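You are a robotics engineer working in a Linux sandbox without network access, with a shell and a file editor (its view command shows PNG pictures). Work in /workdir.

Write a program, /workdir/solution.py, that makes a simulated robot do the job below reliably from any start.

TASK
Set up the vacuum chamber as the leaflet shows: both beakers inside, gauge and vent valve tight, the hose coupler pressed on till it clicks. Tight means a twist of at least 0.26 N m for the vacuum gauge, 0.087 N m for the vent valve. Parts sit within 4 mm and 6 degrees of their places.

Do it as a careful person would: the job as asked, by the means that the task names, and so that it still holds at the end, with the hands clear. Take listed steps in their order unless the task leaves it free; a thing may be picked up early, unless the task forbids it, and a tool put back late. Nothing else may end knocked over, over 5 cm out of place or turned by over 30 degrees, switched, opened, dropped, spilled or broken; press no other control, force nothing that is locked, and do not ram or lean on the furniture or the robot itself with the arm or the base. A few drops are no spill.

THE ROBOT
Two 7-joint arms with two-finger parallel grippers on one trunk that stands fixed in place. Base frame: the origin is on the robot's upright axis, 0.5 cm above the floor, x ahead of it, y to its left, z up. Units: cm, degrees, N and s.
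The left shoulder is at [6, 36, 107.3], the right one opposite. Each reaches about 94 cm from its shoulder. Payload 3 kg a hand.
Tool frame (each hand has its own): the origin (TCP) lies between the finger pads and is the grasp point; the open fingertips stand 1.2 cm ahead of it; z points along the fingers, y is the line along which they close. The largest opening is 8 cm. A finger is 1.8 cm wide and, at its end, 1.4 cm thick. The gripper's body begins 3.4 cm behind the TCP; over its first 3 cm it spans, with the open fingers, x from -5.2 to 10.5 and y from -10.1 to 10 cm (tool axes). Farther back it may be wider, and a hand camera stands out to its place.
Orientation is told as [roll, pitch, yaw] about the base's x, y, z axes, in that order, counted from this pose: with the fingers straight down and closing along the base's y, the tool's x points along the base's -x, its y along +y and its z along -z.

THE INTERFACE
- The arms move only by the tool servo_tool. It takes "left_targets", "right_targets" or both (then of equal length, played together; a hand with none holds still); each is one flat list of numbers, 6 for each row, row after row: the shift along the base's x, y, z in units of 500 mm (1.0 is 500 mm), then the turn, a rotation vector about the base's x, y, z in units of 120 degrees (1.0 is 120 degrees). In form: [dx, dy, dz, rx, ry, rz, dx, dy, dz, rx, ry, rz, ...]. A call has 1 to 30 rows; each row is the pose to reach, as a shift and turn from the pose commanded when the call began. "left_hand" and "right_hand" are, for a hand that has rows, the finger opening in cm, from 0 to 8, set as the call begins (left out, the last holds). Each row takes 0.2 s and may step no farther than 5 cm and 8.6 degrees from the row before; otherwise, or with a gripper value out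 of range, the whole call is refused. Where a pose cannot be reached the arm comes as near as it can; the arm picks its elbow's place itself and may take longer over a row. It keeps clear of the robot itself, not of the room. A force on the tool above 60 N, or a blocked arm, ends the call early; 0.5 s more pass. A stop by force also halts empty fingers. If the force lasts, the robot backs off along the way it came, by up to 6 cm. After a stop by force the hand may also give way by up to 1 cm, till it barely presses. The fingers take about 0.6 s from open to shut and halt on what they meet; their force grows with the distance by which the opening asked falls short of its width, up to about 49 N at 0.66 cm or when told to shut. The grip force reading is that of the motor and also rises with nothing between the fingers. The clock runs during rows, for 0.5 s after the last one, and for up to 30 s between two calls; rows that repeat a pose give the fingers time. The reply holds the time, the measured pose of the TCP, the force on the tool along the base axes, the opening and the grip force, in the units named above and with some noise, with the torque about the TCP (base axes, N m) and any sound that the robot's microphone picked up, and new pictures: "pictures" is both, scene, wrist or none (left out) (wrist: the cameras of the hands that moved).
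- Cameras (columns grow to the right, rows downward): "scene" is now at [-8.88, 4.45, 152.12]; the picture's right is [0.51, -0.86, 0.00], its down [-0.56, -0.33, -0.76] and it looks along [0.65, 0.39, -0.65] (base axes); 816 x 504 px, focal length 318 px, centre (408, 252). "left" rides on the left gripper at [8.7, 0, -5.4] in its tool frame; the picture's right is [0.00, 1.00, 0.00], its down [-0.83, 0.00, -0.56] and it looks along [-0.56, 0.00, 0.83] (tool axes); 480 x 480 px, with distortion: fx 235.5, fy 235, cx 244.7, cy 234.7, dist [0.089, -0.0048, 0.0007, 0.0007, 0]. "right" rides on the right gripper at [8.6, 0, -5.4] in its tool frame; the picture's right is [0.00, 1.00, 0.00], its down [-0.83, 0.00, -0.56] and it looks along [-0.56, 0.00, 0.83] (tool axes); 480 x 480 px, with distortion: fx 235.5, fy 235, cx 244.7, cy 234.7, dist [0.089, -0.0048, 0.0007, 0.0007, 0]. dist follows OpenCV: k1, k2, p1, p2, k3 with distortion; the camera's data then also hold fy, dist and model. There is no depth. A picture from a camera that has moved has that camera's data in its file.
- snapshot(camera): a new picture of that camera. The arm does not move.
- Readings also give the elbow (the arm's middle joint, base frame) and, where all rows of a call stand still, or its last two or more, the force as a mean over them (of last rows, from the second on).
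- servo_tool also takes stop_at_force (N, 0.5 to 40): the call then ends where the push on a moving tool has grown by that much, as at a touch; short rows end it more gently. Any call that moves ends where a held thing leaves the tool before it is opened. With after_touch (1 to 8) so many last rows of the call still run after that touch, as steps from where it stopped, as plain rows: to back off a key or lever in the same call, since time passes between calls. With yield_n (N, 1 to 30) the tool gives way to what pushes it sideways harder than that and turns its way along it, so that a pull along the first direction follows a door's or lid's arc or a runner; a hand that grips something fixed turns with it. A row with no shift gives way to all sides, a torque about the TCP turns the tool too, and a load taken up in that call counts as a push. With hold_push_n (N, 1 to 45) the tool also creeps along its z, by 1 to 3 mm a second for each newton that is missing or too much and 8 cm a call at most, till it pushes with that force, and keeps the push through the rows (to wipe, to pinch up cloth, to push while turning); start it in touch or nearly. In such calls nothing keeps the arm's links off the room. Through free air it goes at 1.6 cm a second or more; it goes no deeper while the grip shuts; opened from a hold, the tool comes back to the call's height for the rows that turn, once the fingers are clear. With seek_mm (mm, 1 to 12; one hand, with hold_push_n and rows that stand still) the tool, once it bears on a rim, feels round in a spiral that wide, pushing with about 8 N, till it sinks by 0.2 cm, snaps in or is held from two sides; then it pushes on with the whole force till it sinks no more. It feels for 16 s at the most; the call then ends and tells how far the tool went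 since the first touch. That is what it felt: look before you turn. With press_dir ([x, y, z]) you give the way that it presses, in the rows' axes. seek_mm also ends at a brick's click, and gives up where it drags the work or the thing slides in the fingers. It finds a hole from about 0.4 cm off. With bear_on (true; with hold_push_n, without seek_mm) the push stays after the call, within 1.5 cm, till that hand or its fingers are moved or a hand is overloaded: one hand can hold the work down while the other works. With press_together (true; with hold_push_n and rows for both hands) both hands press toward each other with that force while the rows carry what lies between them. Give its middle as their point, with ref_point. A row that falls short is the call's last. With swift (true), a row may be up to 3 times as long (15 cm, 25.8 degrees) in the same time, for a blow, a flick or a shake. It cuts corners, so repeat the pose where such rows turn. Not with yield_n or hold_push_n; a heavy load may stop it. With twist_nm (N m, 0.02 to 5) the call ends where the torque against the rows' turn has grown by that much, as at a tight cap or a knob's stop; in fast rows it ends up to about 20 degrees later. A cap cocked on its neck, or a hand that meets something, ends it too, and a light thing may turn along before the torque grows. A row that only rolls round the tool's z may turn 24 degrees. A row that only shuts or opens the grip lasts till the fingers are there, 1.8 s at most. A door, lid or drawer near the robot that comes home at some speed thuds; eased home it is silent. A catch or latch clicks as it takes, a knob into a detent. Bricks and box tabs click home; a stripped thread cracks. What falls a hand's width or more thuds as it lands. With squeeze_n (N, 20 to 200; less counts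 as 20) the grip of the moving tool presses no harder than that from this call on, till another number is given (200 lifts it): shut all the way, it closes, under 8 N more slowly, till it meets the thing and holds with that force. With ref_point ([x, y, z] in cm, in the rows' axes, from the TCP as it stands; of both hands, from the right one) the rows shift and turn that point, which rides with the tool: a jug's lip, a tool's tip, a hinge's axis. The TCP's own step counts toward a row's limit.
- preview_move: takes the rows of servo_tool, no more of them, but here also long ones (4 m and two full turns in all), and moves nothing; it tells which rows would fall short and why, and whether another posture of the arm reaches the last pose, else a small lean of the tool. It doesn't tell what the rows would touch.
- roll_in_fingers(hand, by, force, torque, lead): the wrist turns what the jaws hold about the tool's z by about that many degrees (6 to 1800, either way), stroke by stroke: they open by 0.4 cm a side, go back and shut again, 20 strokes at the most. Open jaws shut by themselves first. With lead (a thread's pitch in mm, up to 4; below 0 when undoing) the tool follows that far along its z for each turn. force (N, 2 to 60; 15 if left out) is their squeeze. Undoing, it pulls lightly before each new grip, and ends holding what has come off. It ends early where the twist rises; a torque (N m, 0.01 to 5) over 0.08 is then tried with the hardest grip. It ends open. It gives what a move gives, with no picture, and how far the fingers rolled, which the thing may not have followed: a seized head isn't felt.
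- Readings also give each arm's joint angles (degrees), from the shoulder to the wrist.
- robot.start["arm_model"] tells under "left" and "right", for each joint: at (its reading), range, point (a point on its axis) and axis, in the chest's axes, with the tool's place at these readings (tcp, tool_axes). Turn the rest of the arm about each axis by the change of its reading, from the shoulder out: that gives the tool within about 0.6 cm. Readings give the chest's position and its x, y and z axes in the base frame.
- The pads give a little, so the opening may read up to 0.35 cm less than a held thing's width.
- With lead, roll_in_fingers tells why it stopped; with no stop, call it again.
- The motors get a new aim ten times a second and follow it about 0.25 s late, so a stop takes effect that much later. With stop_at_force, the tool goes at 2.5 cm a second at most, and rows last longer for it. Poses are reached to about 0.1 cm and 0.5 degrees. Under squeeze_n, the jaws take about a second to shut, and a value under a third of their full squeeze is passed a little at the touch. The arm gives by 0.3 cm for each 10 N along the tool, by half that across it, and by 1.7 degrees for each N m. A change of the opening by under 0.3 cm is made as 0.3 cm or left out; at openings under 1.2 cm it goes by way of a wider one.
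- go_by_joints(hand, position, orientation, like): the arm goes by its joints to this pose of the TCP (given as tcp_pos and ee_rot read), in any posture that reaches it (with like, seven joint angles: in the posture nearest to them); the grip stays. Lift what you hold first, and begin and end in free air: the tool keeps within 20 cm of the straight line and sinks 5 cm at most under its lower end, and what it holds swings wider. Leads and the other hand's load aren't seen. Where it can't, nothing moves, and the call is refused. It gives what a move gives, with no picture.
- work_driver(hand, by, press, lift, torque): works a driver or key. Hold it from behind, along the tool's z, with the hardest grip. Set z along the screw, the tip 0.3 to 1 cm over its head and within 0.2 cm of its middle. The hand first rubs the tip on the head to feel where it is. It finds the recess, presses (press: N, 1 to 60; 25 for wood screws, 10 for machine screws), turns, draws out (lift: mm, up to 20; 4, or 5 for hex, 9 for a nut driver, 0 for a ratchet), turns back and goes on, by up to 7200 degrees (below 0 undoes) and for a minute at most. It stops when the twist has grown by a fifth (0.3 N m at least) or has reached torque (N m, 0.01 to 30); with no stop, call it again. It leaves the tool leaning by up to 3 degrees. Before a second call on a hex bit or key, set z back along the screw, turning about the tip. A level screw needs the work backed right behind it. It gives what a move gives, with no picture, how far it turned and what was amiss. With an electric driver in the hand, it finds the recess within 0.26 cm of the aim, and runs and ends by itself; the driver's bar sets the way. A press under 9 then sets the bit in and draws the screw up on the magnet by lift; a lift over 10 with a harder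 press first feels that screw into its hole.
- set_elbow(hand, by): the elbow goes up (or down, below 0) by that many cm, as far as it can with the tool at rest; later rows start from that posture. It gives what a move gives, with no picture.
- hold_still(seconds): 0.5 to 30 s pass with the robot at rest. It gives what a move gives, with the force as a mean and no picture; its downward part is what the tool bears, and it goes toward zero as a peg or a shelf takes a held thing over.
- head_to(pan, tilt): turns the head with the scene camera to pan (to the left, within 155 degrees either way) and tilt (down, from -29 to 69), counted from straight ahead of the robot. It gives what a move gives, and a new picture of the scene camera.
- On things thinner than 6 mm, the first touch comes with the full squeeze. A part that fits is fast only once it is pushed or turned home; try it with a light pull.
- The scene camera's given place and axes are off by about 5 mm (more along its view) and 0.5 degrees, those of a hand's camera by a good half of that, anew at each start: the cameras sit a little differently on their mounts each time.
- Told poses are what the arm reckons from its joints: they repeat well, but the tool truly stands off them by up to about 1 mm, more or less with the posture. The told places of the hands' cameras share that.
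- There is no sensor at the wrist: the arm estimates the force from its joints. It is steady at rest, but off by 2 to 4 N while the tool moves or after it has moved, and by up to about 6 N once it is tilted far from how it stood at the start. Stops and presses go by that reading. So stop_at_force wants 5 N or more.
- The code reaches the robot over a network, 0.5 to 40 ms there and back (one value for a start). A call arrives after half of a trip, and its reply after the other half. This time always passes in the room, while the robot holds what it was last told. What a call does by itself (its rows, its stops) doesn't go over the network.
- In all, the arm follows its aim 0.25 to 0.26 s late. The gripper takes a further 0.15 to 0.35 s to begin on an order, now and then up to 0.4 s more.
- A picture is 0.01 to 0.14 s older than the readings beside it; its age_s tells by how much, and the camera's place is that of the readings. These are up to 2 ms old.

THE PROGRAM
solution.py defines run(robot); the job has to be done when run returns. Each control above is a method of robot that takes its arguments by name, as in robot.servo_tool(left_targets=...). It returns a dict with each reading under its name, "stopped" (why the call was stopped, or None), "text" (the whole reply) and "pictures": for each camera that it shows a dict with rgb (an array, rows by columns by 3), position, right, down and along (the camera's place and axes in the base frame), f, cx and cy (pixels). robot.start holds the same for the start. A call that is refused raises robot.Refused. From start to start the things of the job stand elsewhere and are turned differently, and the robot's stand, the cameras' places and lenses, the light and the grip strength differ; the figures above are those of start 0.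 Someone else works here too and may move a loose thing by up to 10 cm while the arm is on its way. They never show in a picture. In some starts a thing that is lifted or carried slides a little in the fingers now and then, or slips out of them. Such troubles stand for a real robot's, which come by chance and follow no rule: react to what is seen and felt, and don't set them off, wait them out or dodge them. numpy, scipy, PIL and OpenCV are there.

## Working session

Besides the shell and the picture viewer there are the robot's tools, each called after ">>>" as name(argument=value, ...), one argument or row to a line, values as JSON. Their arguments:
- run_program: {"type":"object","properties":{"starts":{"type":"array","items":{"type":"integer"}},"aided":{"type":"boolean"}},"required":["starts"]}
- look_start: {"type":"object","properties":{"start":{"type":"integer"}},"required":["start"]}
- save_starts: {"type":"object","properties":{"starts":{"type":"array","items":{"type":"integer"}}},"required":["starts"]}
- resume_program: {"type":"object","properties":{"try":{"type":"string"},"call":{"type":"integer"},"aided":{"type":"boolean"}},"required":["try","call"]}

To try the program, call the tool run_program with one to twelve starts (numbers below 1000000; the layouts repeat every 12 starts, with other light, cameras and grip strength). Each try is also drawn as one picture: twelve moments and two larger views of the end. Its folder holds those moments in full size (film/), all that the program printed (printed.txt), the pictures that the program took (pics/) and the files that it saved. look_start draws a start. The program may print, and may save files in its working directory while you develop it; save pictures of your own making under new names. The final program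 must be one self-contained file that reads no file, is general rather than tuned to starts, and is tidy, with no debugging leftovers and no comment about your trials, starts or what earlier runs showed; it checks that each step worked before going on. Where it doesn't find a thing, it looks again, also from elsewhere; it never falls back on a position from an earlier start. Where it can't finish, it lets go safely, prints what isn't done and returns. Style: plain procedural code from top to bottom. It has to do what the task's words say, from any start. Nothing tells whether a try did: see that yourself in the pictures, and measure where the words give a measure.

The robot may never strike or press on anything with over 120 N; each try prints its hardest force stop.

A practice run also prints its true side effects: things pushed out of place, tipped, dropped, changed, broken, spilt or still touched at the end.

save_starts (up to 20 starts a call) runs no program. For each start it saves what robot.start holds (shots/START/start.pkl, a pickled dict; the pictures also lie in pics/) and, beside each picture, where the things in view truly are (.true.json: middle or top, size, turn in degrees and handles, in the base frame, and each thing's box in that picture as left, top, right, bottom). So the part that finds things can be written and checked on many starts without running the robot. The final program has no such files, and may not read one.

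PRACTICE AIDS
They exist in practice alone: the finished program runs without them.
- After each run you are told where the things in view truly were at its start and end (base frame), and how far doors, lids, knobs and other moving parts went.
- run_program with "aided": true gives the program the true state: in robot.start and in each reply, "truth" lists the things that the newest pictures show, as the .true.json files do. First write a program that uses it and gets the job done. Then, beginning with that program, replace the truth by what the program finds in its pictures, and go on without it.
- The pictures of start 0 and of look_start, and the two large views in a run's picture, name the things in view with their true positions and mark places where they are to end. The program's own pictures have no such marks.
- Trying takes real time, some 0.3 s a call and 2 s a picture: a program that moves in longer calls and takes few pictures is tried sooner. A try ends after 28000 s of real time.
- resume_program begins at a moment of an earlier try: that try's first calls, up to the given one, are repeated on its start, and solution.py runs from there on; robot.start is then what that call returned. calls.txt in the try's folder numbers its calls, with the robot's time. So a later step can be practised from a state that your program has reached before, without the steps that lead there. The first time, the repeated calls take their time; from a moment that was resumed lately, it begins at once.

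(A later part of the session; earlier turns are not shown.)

View /workdir/pics/sc0.png

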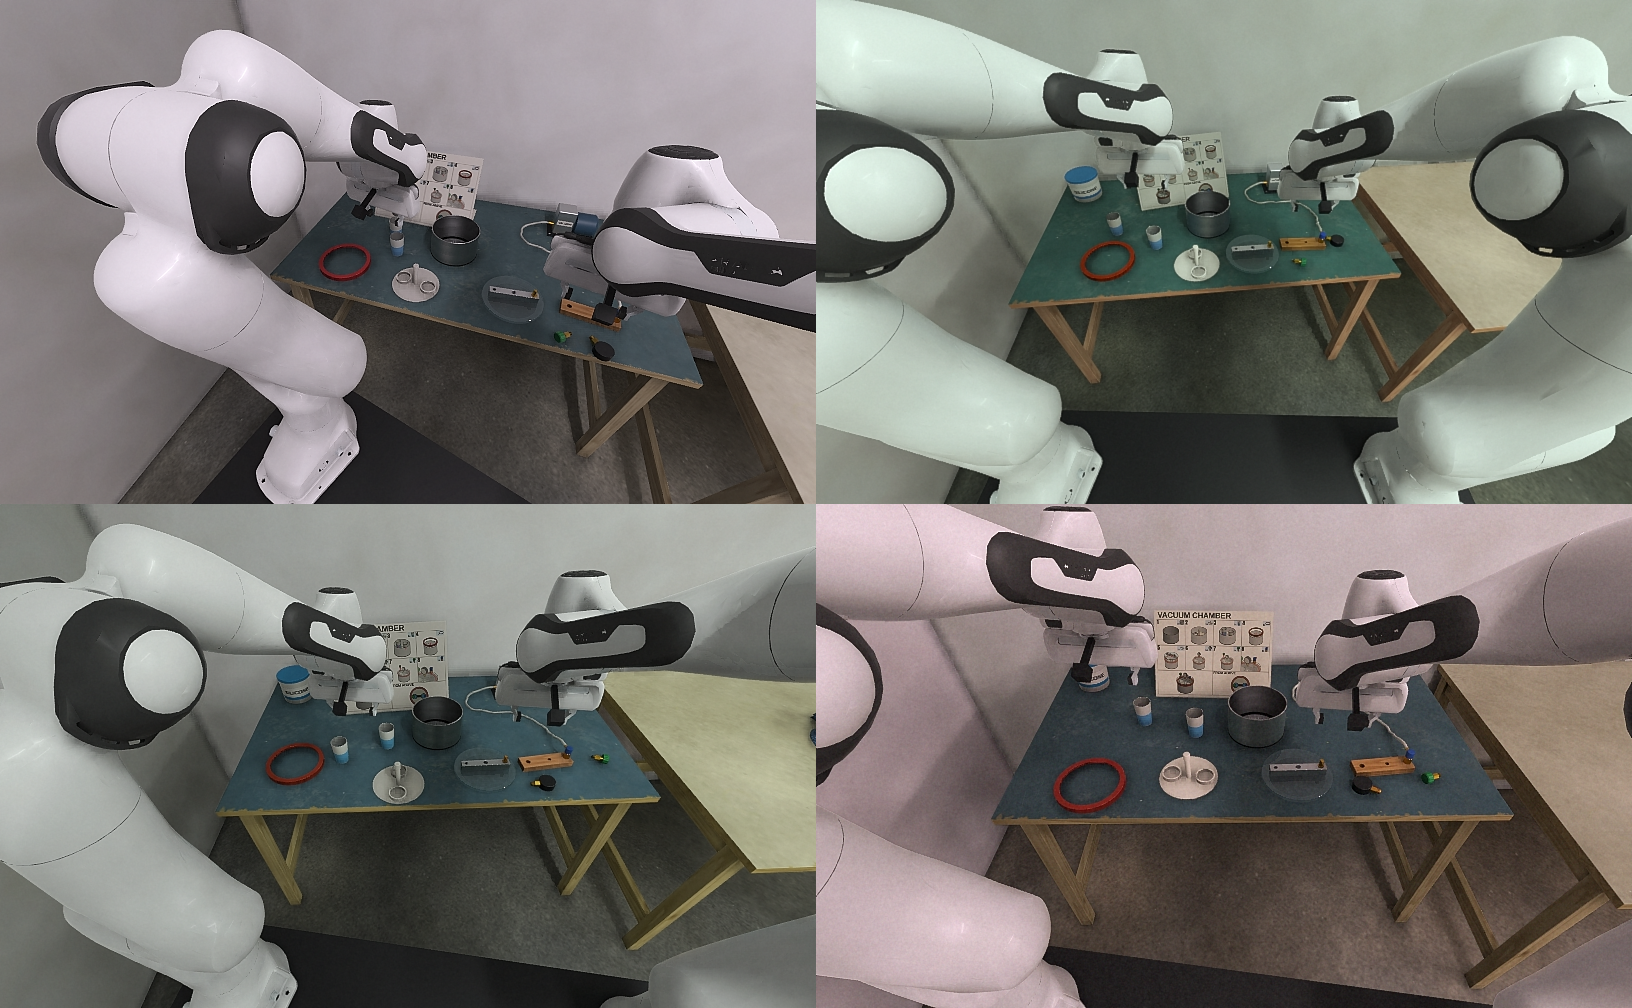

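View /workdir/pics/sc1.png

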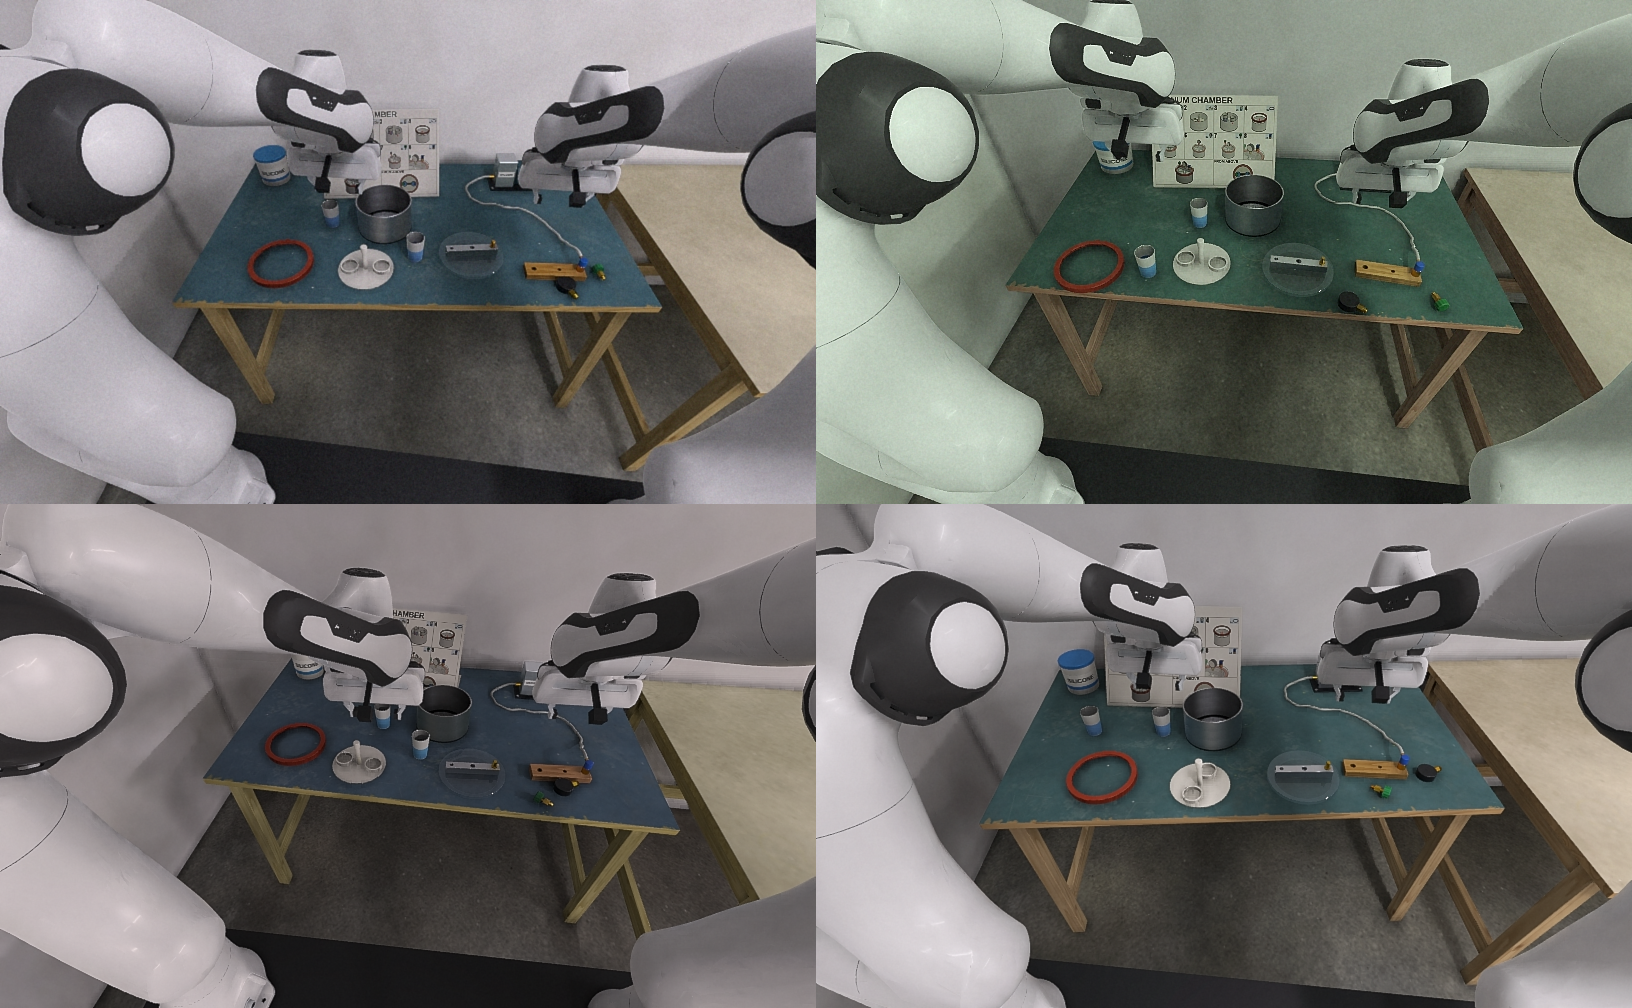

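View /workdir/pics/sc2.png

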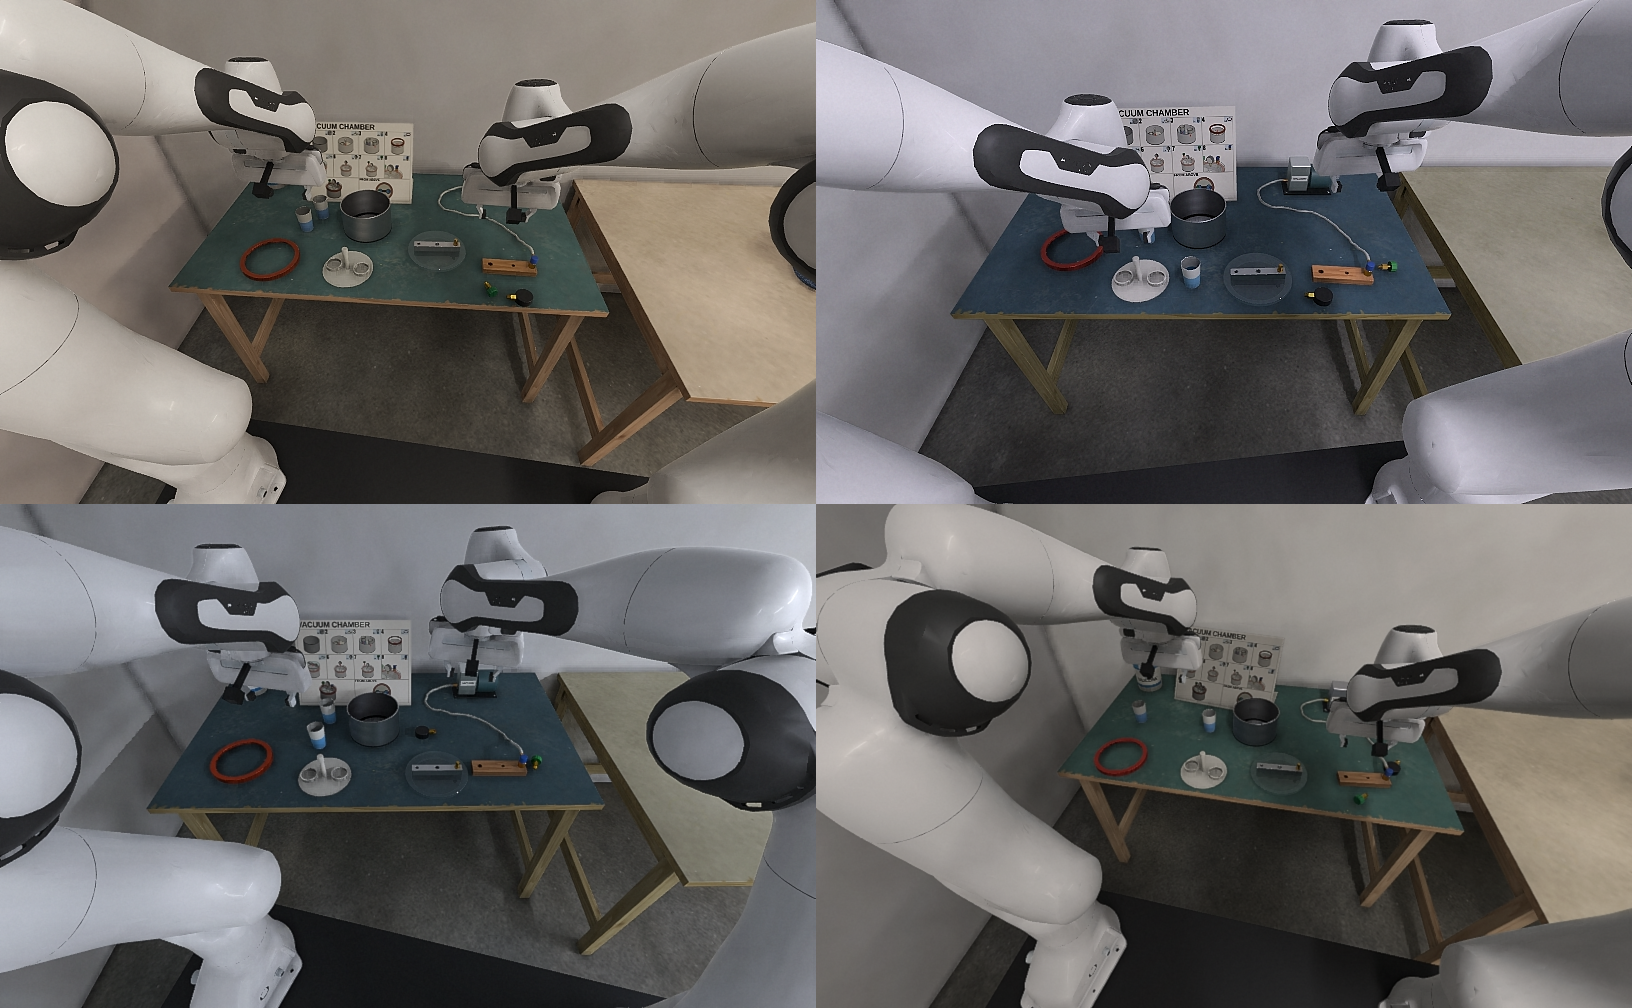

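```bash
cd /workdir; cat > tab.py <<'E'
import json,pickle,sys
for s in map(int,sys.argv[1:]):
    d=pickle.load(open(f'shots/{s}/start.pkl','rb'))
    print('START',s,d['left_tcp_pos'],d['right_tcp_pos'],d['head pan, tilt'])
    seen={}
    for c in ['scene','left','right']:
        for t in json.load(open(f'shots/{s}/pics/000_{c}.true.json'))['things']:
            seen[(t['name'],tuple(t.get('centre',[])))]=t
    for t in seen.values():
        print('  ',t['name'],t.get('centre'),t.get('yaw'),{k:v for k,v in t.items() if k not in('name','centre','size','yaw','tilt','foot_top_z','box')} or '')
E
python3 tab.py 4 5 6 7 8 9 10 11; cat shots/*/pics/*true.json | grep -o '"name": "[a-z ]*", "centre": [^]]*], "size": [^]]*]' | sed 's/"centre": [^]]*], //' | sort | uniq -c
```

```text
START 4 [61.28, 24.98, 103.7] [64.53, -25.65, 101.98] [7.1, 43.7]
   vacuum pot [83.3, 18.9, 79.5] -173.0 
   cup carrier [63.6, 21.4, 78.7] -85.0 
   silicone beaker [69.9, 7.7, 78.2] 150.0 
   silicone beaker [82.5, 36.1, 78.2] 42.0 
   rim gasket [62.8, 46.3, 75.0] -79.0 
   chamber lid [72.2, -8.7, 77.2] -80.0 
   vacuum gauge [61.8, -34.9, 75.3] 113.0 
   vent valve [68.1, -44.6, 75.7] -169.0 
   hose coupler [68.7, -38.9, 78.2] -86.0 
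   fittings holder [67.7, -32.1, 76.0] -86.0 
   vacuum hose [94.4, -23.7, 75.5] None {'corners': [[70.2, -38.8, 79.3], [112.4, -15.8, 77.2], [107.7, -7.3, 74.6], [70.2, -38.8, 79.3]], 'top_z': 79.4}
START 5 [63.87, 27.15, 108.42] [63.65, -25.56, 100.7] [5.6, 44.2]
   vacuum pot [86.5, 2.0, 79.3] -77.0 
   cup carrier [65.3, 15.0, 78.6] -97.0 
   silicone beaker [60.4, 28.9, 78.1] -101.0 
   silicone beaker [82.1, 18.1, 78.1] 33.0 
   rim gasket [60.8, 45.4, 74.9] 76.0 
   chamber lid [65.4, -11.2, 77.1] -92.0 
   vacuum gauge [54.5, -24.5, 75.2] 148.0 
   vent valve [57.6, -45.6, 75.6] 16.0 
   hose coupler [66.0, -41.8, 78.1] -96.0 
   fittings holder [66.2, -35.0, 75.9] -96.0 
   vacuum hose [92.2, -33.6, 75.4] None {'corners': [[81.7, -45.2, 74.6], [109.7, -27.1, 77.1], [106.5, -18.6, 74.6], [67.4, -42.0, 79.2]], 'top_z': 79.3}
START 6 [53.18, 13.67, 103.96] [57.69, -29.5, 102.99] [5.9, 44.4]
   vacuum pot [86.4, -1.4, 79.3] -98.0 
   cup carrier [65.8, 22.7, 78.5] -100.0 
   silicone beaker [71.6, 4.9, 78.1] 20.0 
   silicone beaker [84.7, 18.2, 78.1] 56.0 
   rim gasket [72.4, 44.4, 74.8] 1.0 
   chamber lid [64.8, -10.6, 77.0] -88.0 
   vacuum gauge [62.0, -36.8, 75.1] -157.0 
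   vent valve [55.9, -29.5, 75.5] -126.0 
   hose coupler [67.6, -42.6, 78.0] -89.0 
   fittings holder [66.9, -35.8, 75.8] -88.0 
START 7 [65.89, 22.22, 102.9] [62.75, -22.01, 104.21] [5.2, 43.1]
   vacuum pot [84.3, 12.4, 79.6] 1.0 
   cup carrier [62.2, 13.6, 78.8] 163.0 
   silicone beaker [82.9, 27.6, 78.3] -54.0 
   silicone beaker [81.4, 48.7, 78.3] -37.0 
   rim gasket [62.6, 40.1, 75.1] -77.0 
   chamber lid [67.0, -13.6, 77.3] -84.0 
   vacuum gauge [71.3, -47.6, 75.4] -154.0 
   vent valve [63.1, -32.9, 75.8] 66.0 
   hose coupler [71.8, -39.8, 78.3] -89.0 
   fittings holder [71.1, -33.0, 76.1] -89.0 
   leaflet [105.9, 27.6, 88.1] -88.0 
   vacuum hose [96.5, -25.4, 75.6] None {'corners': [[73.3, -39.8, 79.4], [113.5, -19.3, 77.3], [108.8, -9.8, 74.7], [73.3, -39.8, 79.4]], 'top_z': 79.5}
START 8 [56.15, 38.43, 106.12] [57.06, -12.46, 103.88] [8.1, 43.9]
   vacuum pot [85.2, 28.2, 78.5] 14.0 
   cup carrier [63.6, 29.8, 77.8] -96.0 
   silicone beaker [89.3, 46.2, 77.3] -96.0 
   silicone beaker [81.5, 49.7, 77.3] -174.0 
   rim gasket [64.3, 55.9, 74.1] 109.0 
   chamber lid [75.0, 2.5, 76.3] -84.0 
   vacuum gauge [58.1, -22.7, 74.4] 4.0 
   vent valve [60.1, -14.1, 74.8] 29.0 
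   hose coupler [70.9, -27.4, 77.3] -88.0 
   fittings holder [70.1, -20.6, 75.1] -88.0 
START 9 [51.35, 13.81, 100.86] [52.85, -34.25, 109.47] [-5.4, 43.5]
   vacuum pot [84.6, -2.1, 78.3] -87.0 
   cup carrier [64.7, 15.4, 77.6] -98.0 
   silicone beaker [62.3, 1.1, 77.1] 105.0 
   silicone beaker [81.7, 14.1, 77.1] 118.0 
   rim gasket [79.9, 36.5, 73.9] 97.0 
   chamber lid [61.6, -17.1, 76.1] -94.0 
   vacuum gauge [53.4, -32.1, 74.2] -14.0 
   vent valve [61.7, -54.4, 74.6] 85.0 
   hose coupler [59.7, -47.6, 77.1] -100.0 
   fittings holder [60.3, -40.8, 74.9] -100.0 
START 10 [44.69, 43.58, 110.19] [62.6, 2.31, 110.89] [12.6, 44.2]
   vacuum pot [79.3, 33.0, 79.7] -49.0 
   cup carrier [54.9, 41.6, 79.0] -74.0 
   silicone beaker [68.0, 49.0, 78.5] -55.0 
   silicone beaker [81.3, 50.6, 78.5] -15.0 
   rim gasket [55.2, 69.8, 75.3] 62.0 
   chamber lid [62.7, 8.4, 77.5] -77.0 
   vacuum gauge [81.1, 15.3, 75.6] -159.0 
   vent valve [73.3, -21.2, 76.0] 172.0 
   hose coupler [71.3, -16.4, 78.5] -78.0 
   fittings holder [69.3, -9.9, 76.3] -78.0 
START 11 [59.33, 31.24, 111.16] [53.1, -21.11, 101.88] [11.8, 43.5]
   vacuum pot [85.6, 8.5, 80.0] 179.0 
   cup carrier [60.6, 22.8, 79.3] 80.0 
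   silicone beaker [84.0, 55.3, 78.8] -88.0 
   silicone beaker [83.6, 26.3, 78.8] -115.0 
   rim gasket [61.4, 53.7, 75.6] 115.0 
   chamber lid [64.4, -2.5, 77.8] -86.0 
   vacuum gauge [75.2, -41.3, 75.9] -124.0 
   vent valve [58.5, -29.0, 76.3] -48.0 
   hose coupler [68.5, -37.1, 78.8] -82.0 
   fittings holder [67.0, -30.4, 76.6] -82.0 
     36 "name": "chamber lid", "size": [19.2, 19.2, 6.0]
     36 "name": "cup carrier", "size": [15.9, 15.9, 9.0]
     33 "name": "fittings holder", "size": [16.4, 4.8, 3.6]
     36 "name": "hose coupler", "size": [2.1, 3.3, 4.0]
      3 "name": "leaflet", "size": [43.8, 20.1, 27.7]
     36 "name": "rim gasket", "size": [18.6, 18.6, 1.6]
     72 "name": "silicone beaker", "size": [5.2, 4.9, 8.0]
     36 "name": "vacuum gauge", "size": [5.0, 2.2, 7.3]
     36 "name": "vacuum pot", "size": [17.2, 17.2, 10.5]
     36 "name": "vent valve", "size": [3.0, 3.0, 4.8]
```

```bash
mkdir -p /workdir/dev && cd /workdir/dev && cat > base.py <<'E'
import numpy as np
import cv2
from scipy.spatial.transform import Rotation as Rot

DOWN = np.diag([-1.0, 1.0, -1.0])
S = {}

def rpy_to_R(rpy):
    return Rot.from_euler('xyz', rpy, degrees=True).as_matrix() @ DOWN

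def R_to_rpy(R):
    return Rot.from_matrix(R @ DOWN).as_euler('xyz', degrees=True)

def Rz(a): return Rot.from_euler('z', a, degrees=True).as_matrix()
def Ry(a): return Rot.from_euler('y', a, degrees=True).as_matrix()
def Rx(a): return Rot.from_euler('x', a, degrees=True).as_matrix()

def init(robot):
    S['robot'] = robot
    S['last'] = robot.start
    S['cmd'] = {h: pose(h) for h in ('left', 'right')}

def pose(h):
    r = S['last']
    return np.array(r[h + '_tcp_pos'], float), rpy_to_R(r[h + '_ee_rot'])

def rows_to(h, p, R, step=4.5, turn=8.0):
    p0, R0 = S['cmd'][h]
    d = np.asarray(p, float) - p0
    w = Rot.from_matrix(R @ R0.T).as_rotvec(degrees=True)
    n = max(1, int(np.ceil(max(np.linalg.norm(d) / step, np.linalg.norm(w) / turn))))
    return d, w, n

def move(h, p, R=None, step=4.5, turn=8.0, **kw):
    if R is None: R = S['cmd'][h][1]
    while True:
        d, w, n = rows_to(h, p, R, step, turn)
        m = min(n, 30)
        rows = []
        for i in range(1, m + 1):
            rows += list(d * i / n / 50) + list(w * i / n / 120)
        k = dict(kw)
        if m < n: k.pop('pictures', None)
        r = S['robot'].servo_tool(**{h + '_targets': [float(x) for x in rows]}, **k)
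        S['last'] = r
        p0, R0 = S['cmd'][h]
        S['cmd'][h] = (p0 + d * m / n, Rot.from_rotvec(w * m / n, degrees=True).as_matrix() @ R0)
        if r['stopped'] or np.linalg.norm(pose(h)[0]-S['cmd'][h][0])>1:
            print('STOP', r['text'])
            S['cmd'][h] = pose(h)
            return r
        if m == n: return r

CAM = np.array([8.7, 0, -5.4]); CAMDIR = np.array([-0.563, 0, 0.826])
def view_pose(target, dist, yaw, pitch):
    R = Rz(yaw) @ Ry(pitch) @ DOWN
    return np.asarray(target, float) - R @ (CAM + dist * CAMDIR), R

def look(h, target, dist, yaw=0, pitch=0, **kw):
    p, R = view_pose(target, dist, yaw, pitch)
    move(h, p, R, **kw)
    return S['robot'].snapshot(camera=h)
E
cat > e1.py <<'E'
def run(robot):
    init(robot)
    print(robot.start.get('truth'))
    move('left',[60,27,112])
    r=look('left',[103,27.6,90],30,0,-32)
    print(r['text']); print(r.keys())
    for y in (38,27.6,17):
        for z,x in ((92,106),(84,103)):
            look('left',[x,y,z],19,0,-25)
    move('left',[60,40,112],DOWN)
    look('left',[62.2,13.6,76],24,0,20)
    look('left',[62.6,40.1,75],22,0,20)
    look('left',[82.9,27.6,78],20,0,0)
    look('left',[84.3,12.4,80],26,0,20)
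    move('left',[60,40,112],DOWN)
    look('right',[67,-13.6,77],20,0,20)
    look('right',[67,-13.6,77],18,0,-15)
    look('right',[71.3,-47.6,75.4],15,0,10)
    look('right',[63.1,-32.9,75.8],14,0,10)
    look('right',[71.8,-37,78],15,0,-10)
    r=robot.head_to(pan=5,tilt=43)
    print(r['text'])
E
cat base.py e1.py > ../solution.py
```

```text
(no output)
```

>>> run_program(
  starts=[7],
  aided=true,
)

```text
start 7: the program ran to its end; ended at 35 s after 36 calls; force stops 0; side effects: none; picture: runs/003_start7/film.png
truly, at the start (base frame, cm): vacuum pot middle [84.3, 12.4, 79.6], turned 1.0 degrees; cup carrier middle [62.2, 13.6, 78.8], turned 163.0 degrees; silicone beaker middle [82.9, 27.6, 78.3], turned -54.0 degrees; silicone beaker middle [81.4, 48.7, 78.3], turned -37.0 degrees; rim gasket middle [62.6, 40.1, 75.1], turned -77.0 degrees; chamber lid middle [67.0, -13.6, 77.3], turned -84.0 degrees; vacuum gauge middle [71.3, -47.6, 75.4], turned -154.0 degrees; vent valve middle [63.1, -32.9, 75.8], turned 66.0 degrees; hose coupler middle [71.8, -39.8, 78.3], turned -89.0 degrees; fittings holder middle [71.1, -33.0, 76.1], turned -89.0 degrees; leaflet middle [105.9, 27.6, 88.1], turned -88.0 degrees; vacuum hose middle [96.5, -25.4, 75.6]
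truly, at the end (base frame, cm): vacuum pot middle [84.3, 12.4, 79.6], turned 1.0 degrees; cup carrier middle [62.2, 13.6, 78.8], turned 163.0 degrees; silicone beaker middle [82.9, 27.6, 78.3], turned -54.0 degrees; silicone beaker middle [81.4, 48.7, 78.3], turned -37.0 degrees; rim gasket middle [62.6, 40.1, 75.1], turned -77.0 degrees; chamber lid middle [67.0, -13.6, 77.3], turned -84.0 degrees; vacuum gauge middle [71.3, -47.6, 75.4], turned -154.0 degrees; vent valve middle [63.1, -32.9, 75.8], turned 66.0 degrees; hose coupler middle [71.8, -39.8, 78.3], turned -89.0 degrees; fittings holder middle [71.1, -33.0, 76.1], turned -89.0 degrees; vacuum hose middle [96.5, -25.4, 75.6]
n, tilt: [5.2, 43.1]
STOP time: 9.1
left_tcp_pos: [94.81, 32.46, 98.78]
left_ee_rot: [0.0, -26.8, -0.2]
left_ft_force: [-2.4, 1.0, 0.1]
left_ft_torque: [-0.18, -0.3, -0.05]
left_finger_gap: 8.0
left_grip_force: 0.0
left_joint angles: [2.3, 69.5, 0.7, 28.8, -2.1, 54.9, 3.0]
left_elbow: [38.51, 34.58, 110.59]
left hand out of reach, approached as far as the arm can: row 1 (row 1: the arm is stretched; short by 3.4 cm and 0.0 degrees)
right_tcp_pos: [62.74, -22.02, 104.21]
right_ee_rot: [0.0, 0.0, 0.0]
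right_ft_force: [0.7, -1.1, -1.5]
right_ft_torque: [-0.01, 0.35, -0.09]
right_finger_gap: 8.0
right_grip_force: 0.1
right_joint angles: [9.4, 7.8, 4.6, 113.1, -0.7, 59.1, 14.3]
right_elbow: [18.09, -33.31, 137.48]
left joints allow a turn about the tool's z of: [210.0, -120.0]
chest position: [-0.02, 0.0, 107.28]
chest axes: [[1.0, 0.0, 0.0], [0.0, 1.0, -0.0001], [0.0, 0.0001, 1.0]]
head pan, tilt: [5.2, 43.1]
STOP time: 21.4
left_tcp_pos: [81.94, 21.09, 92.56]
left_ee_rot: [0.0, 8.3, 0.4]
left_ft_force: [2.5, 2.0, 1.8]
left_ft_torque: [-0.2, 0.36, 0.09]
left_finger_gap: 8.0
left_grip_force: 0.1
left_joint angles: [10.3, 69.4, 1.4, 27.5, 0.3, 91.2, 11.2]
left_elbow: [37.91, 30.01, 110.7]
left hand out of reach, approached as far as the arm can: row 2 (row 2: the arm is stretched; short by 1.4 cm and 2.0 degrees)
right_tcp_pos: [62.76, -22.0, 104.22]
right_ee_rot: [0.0, 0.0, 0.0]
right_ft_force: [2.6, -0.5, -1.4]
right_ft_torque: [-0.05, 0.55, -0.09]
right_finger_gap: 8.0
right_grip_force: 0.1
right_joint angles: [9.4, 7.8, 4.6, 113.0, -0.7, 59.2, 14.4]
right_elbow: [18.2, -33.3, 137.5]
left joints allow a turn about the tool's z of: [220.0, -110.0]
chest position: [-0.03, -0.01, 107.28]
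chest axes: [[1.0, 0.0, 0.0], [0.0, 1.0, 0.0], [0.0, 0.0, 1.0]]
head pan, tilt: [5.2, 43.1]
time: 35.1
left_tcp_pos: [59.96, 39.99, 111.96]
left_ee_rot: [0.2, 0.2, -0.2]
left_ft_force: [0.1, 0.6, 1.6]
left_ft_torque: [-0.08, 0.1, -0.08]
left_finger_gap: 8.0
left_grip_force: 0.0
left_joint angles: [-2.1, -2.9, -2.0, 114.6, -0.4, 68.4, -4.2]
left_elbow: [12.61, 36.48, 139.3]
right_tcp_pos: [70.89, -36.96, 84.93]
right_ee_rot: [0.0, -9.9, 0.0]
right_ft_force: [0.1, -0.2, -0.5]
right_ft_torque: [-0.01, 0.08, -0.11]
right_finger_gap: 8.0
right_grip_force: 0.1
right_joint angles: [-3.4, 31.3, 2.5, 112.8, -2.4, 26.0, 0.6]
right_elbow: [29.4, -37.0, 130.01]
chest position: [-0.02, -0.01, 107.28]
chest axes: [[1.0, 0.0, 0.0], [0.0, 1.0, 0.0], [0.0, 0.0, 1.0]]
head pan, tilt: [5.0, 43.1]
```

```bash
cd /workdir/runs/003_start7; ls . pics; cat calls.txt | head -50; head -c 2500 printed.txt; cat > /workdir/dev/mont.py <<'E'
import sys,cv2,numpy as np
# mont.py out cols scale rot files...
out,cols,sc,rot=sys.argv[1],int(sys.argv[2]),float(sys.argv[3]),int(sys.argv[4])
ims=[]
for f in sys.argv[5:]:
    im=cv2.imread(f)
    if rot: im=im[::-1,::-1].copy()
    im=cv2.resize(im,None,fx=sc,fy=sc,interpolation=cv2.INTER_CUBIC if sc>1 else cv2.INTER_AREA)
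    cv2.putText(im,'/'.join(f.split('/')[-3:]).replace('/pics','')[-34:],(3,14),0,0.45,(0,255,255),1)
    ims.append(im)
H=max(i.shape[0] for i in ims);W=max(i.shape[1] for i in ims)
ims=[cv2.copyMakeBorder(i,0,H-i.shape[0],0,W-i.shape[1],0) for i in ims]
while len(ims)%cols: ims.append(np.zeros_like(ims[0]))
cv2.imwrite(out,np.vstack([np.hstack(ims[i:i+cols]) for i in range(0,len(ims),cols)]))
E
```

```text
.:
calls.txt
film
film.png
pics
printed.txt
solution.py

pics:
000_left.json
000_left.png
000_right.json
000_right.png
000_scene.json
000_scene.png
003_left.json
003_left.png
005_left.json
005_left.png
008_left.json
008_left.png
010_left.json
010_left.png
012_left.json
012_left.png
014_left.json
014_left.png
016_left.json
016_left.png
020_left.json
020_left.png
023_left.json
023_left.png
025_left.json
025_left.png
027_left.json
027_left.png
031_right.json
031_right.png
033_right.json
033_right.png
036_right.json
036_right.png
038_right.json
038_right.png
040_right.json
040_right.png
041_scene.json
041_scene.png
1 1.2 s servo_tool
2 3.2 s servo_tool
3 3.3 s snapshot
4 4.7 s servo_tool
5 4.7 s snapshot
6 5.9 s servo_tool
7 5.9 s snapshot
8 6.6 s servo_tool
9 6.6 s snapshot
10 7.4 s servo_tool
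11 7.4 s snapshot
12 8.2 s servo_tool
13 8.2 s snapshot
14 9.1 s servo_tool
15 9.1 s snapshot
16 12.7 s servo_tool
17 15.6 s servo_tool
18 15.6 s snapshot
19 18.1 s servo_tool
20 18.1 s snapshot
21 19.9 s servo_tool
22 19.9 s snapshot
23 21.4 s servo_tool
24 21.4 s snapshot
25 24.0 s servo_tool
26 25.5 s servo_tool
27 25.6 s snapshot
28 27.1 s servo_tool
29 27.1 s snapshot
30 30.0 s servo_tool
31 30.1 s snapshot
32 32.2 s servo_tool
33 32.2 s snapshot
34 34.1 s servo_tool
35 34.1 s snapshot
36 35.1 s head_to
[{'name': 'vacuum pot', 'centre': [84.3, 12.4, 79.6], 'size': [17.2, 17.2, 10.5], 'yaw': 1.0, 'tilt': 0, 'foot_top_z': [74.3, 84.8]}, {'name': 'cup carrier', 'centre': [62.2, 13.6, 78.8], 'size': [15.9, 15.9, 9.0], 'yaw': 163.0, 'tilt': 0, 'foot_top_z': [74.3, 83.3]}, {'name': 'silicone beaker', 'centre': [82.9, 27.6, 78.3], 'size': [5.2, 4.9, 8.0], 'yaw': -54.0, 'tilt': 0, 'foot_top_z': [74.3, 82.3]}, {'name': 'silicone beaker', 'centre': [81.4, 48.7, 78.3], 'size': [5.2, 4.9, 8.0], 'yaw': -37.0, 'tilt': 0, 'foot_top_z': [74.3, 82.3]}, {'name': 'rim gasket', 'centre': [62.6, 40.1, 75.1], 'size': [18.6, 18.6, 1.6], 'yaw': -77.0, 'tilt': 0, 'foot_top_z': [74.3, 75.9]}, {'name': 'chamber lid', 'centre': [67.0, -13.6, 77.3], 'size': [19.2, 19.2, 6.0], 'yaw': -84.0, 'tilt': 0, 'foot_top_z': [74.3, 80.3]}, {'name': 'vacuum gauge', 'centre': [71.3, -47.6, 75.4], 'size': [5.0, 2.2, 7.3], 'yaw': -154.0, 'tilt': 90, 'foot_top_z': [74.3, 76.5]}, {'name': 'vent valve', 'centre': [63.1, -32.9, 75.8], 'size': [3.0, 3.0, 4.8], 'yaw': 66.0, 'tilt': 90, 'foot_top_z': [74.3, 77.3]}, {'name': 'hose coupler', 'centre': [71.8, -39.8, 78.3], 'size': [2.1, 3.3, 4.0], 'yaw': -89.0, 'tilt': 0, 'foot_top_z': [76.3, 80.3]}, {'name': 'fittings holder', 'centre': [71.1, -33.0, 76.1], 'size': [16.4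, 4.8, 3.6], 'yaw': -89.0, 'tilt': 0, 'foot_top_z': [74.3, 77.9]}, {'name': 'leaflet', 'centre': [105.9, 27.6, 88.1], 'size': [43.8, 20.1, 27.7], 'yaw': -88.0, 'tilt': 0, 'foot_top_z': [74.3, 102.0]}, {'name': 'vacuum hose', 'centre': [96.5, -25.4, 75.6], 'corners': [[73.3, -39.8, 79.4], [113.5, -19.3, 77.3], [108.8, -9.8, 74.7], [73.3, -39.8, 79.4]], 'top_z': 79.5}]
taken
dict_keys(['stopped', 'text', 'taken', 'truth', 'pictures'])
STOP time: 4.7
left_tcp_pos: [94.82, 34.37, 101.1]
left_ee_rot: [0.0, -27.4, -0.1]
left_ft_force: [-1.2, 0.6, -0.9]
left_ft_torque: [-0.23, -0.31, 0.03]
left_finger_gap: 8.0
left_grip_force: 0.1
left_joint angles: [0.4, 69.5, 2.7, 25.7, -3.3, 57.4, 1.7]
left_elbow: [38.5, 35.39, 110.7]
left hand out of reach, approached as far as the arm can: row 3 (row 3: the arm is stretched; short by 1.8 cm and 1.0 degrees)
right_tcp_pos: [62.75, -21.99, 104.21]
right_ee_rot: [0.0, 0.0, 0.0]
right_ft_force: [0.8, -0.7, -1.3]
right_ft_torque: [-0.05, 0.16, -0.08]
right_finger_gap: 8.0
right_grip_force: 0.0
right_joint angles: [9.4, 7.8, 4.6, 113.1, -0.7, 59.1, 14.4]
right_elbow: [18.2, -33.31, 137.5]
left joints allow a turn about the tool's z of: [210.0, -120.0]
chest position
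```

```bash
cd /workdir/runs/003_start7/pics; python3 /workdir/dev/mont.py /workdir/pics/m.png 3 1.2 1 003_left.png 005_left.png 010_left.png 014_left.png 008_left.png 016_left.png; python3 - <<'E'
import cv2
im=cv2.imread('003_left.png')[::-1,::-1]
cv2.imwrite('/workdir/pics/m2.png',cv2.resize(im[100:380,40:440],None,fx=3.5,fy=3.5,interpolation=cv2.INTER_CUBIC))
E
```

```text
(no output)
```

View /workdir/pics/m.png

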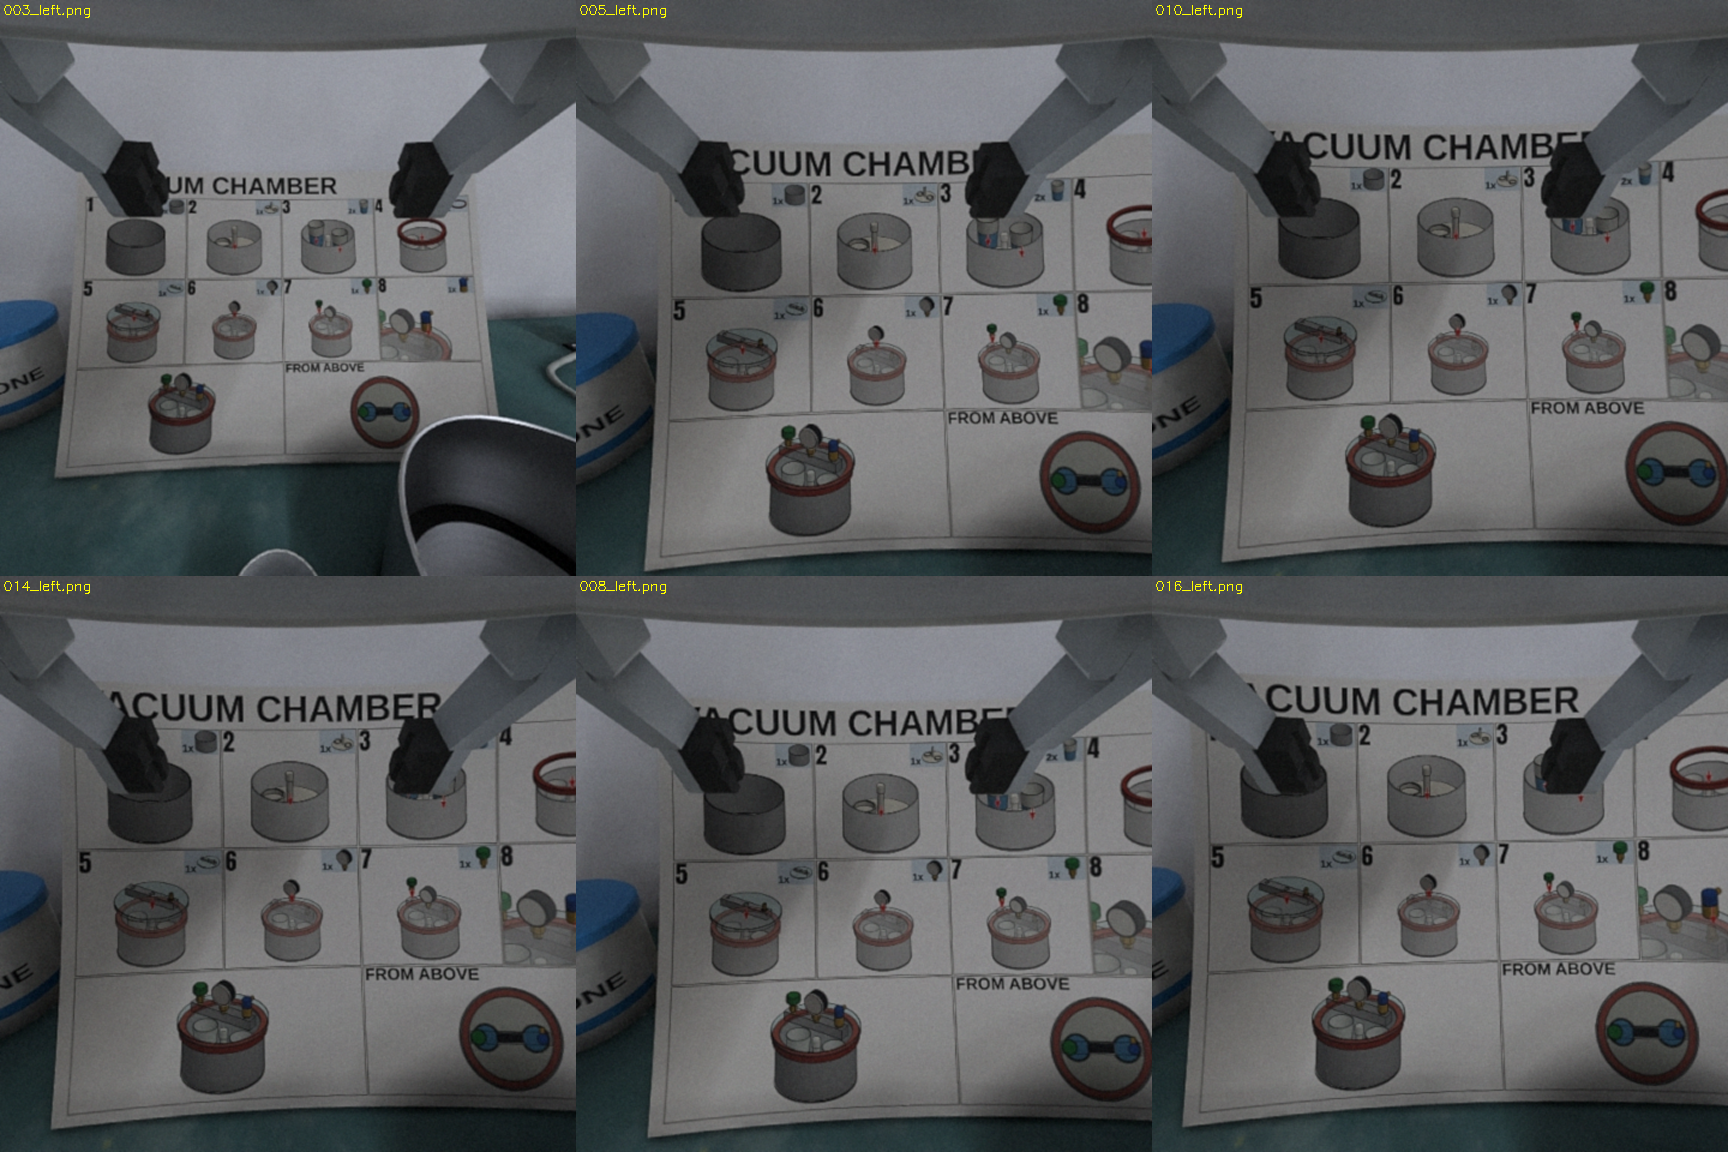

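```bash
cd /workdir/runs/003_start7/pics; python3 /workdir/dev/mont.py /workdir/pics/m.png 3 1.25 1 020_left.png 023_left.png 025_left.png 027_left.png 031_right.png 033_right.png 036_right.png 038_right.png 040_right.png
```

```text
(no output)
```

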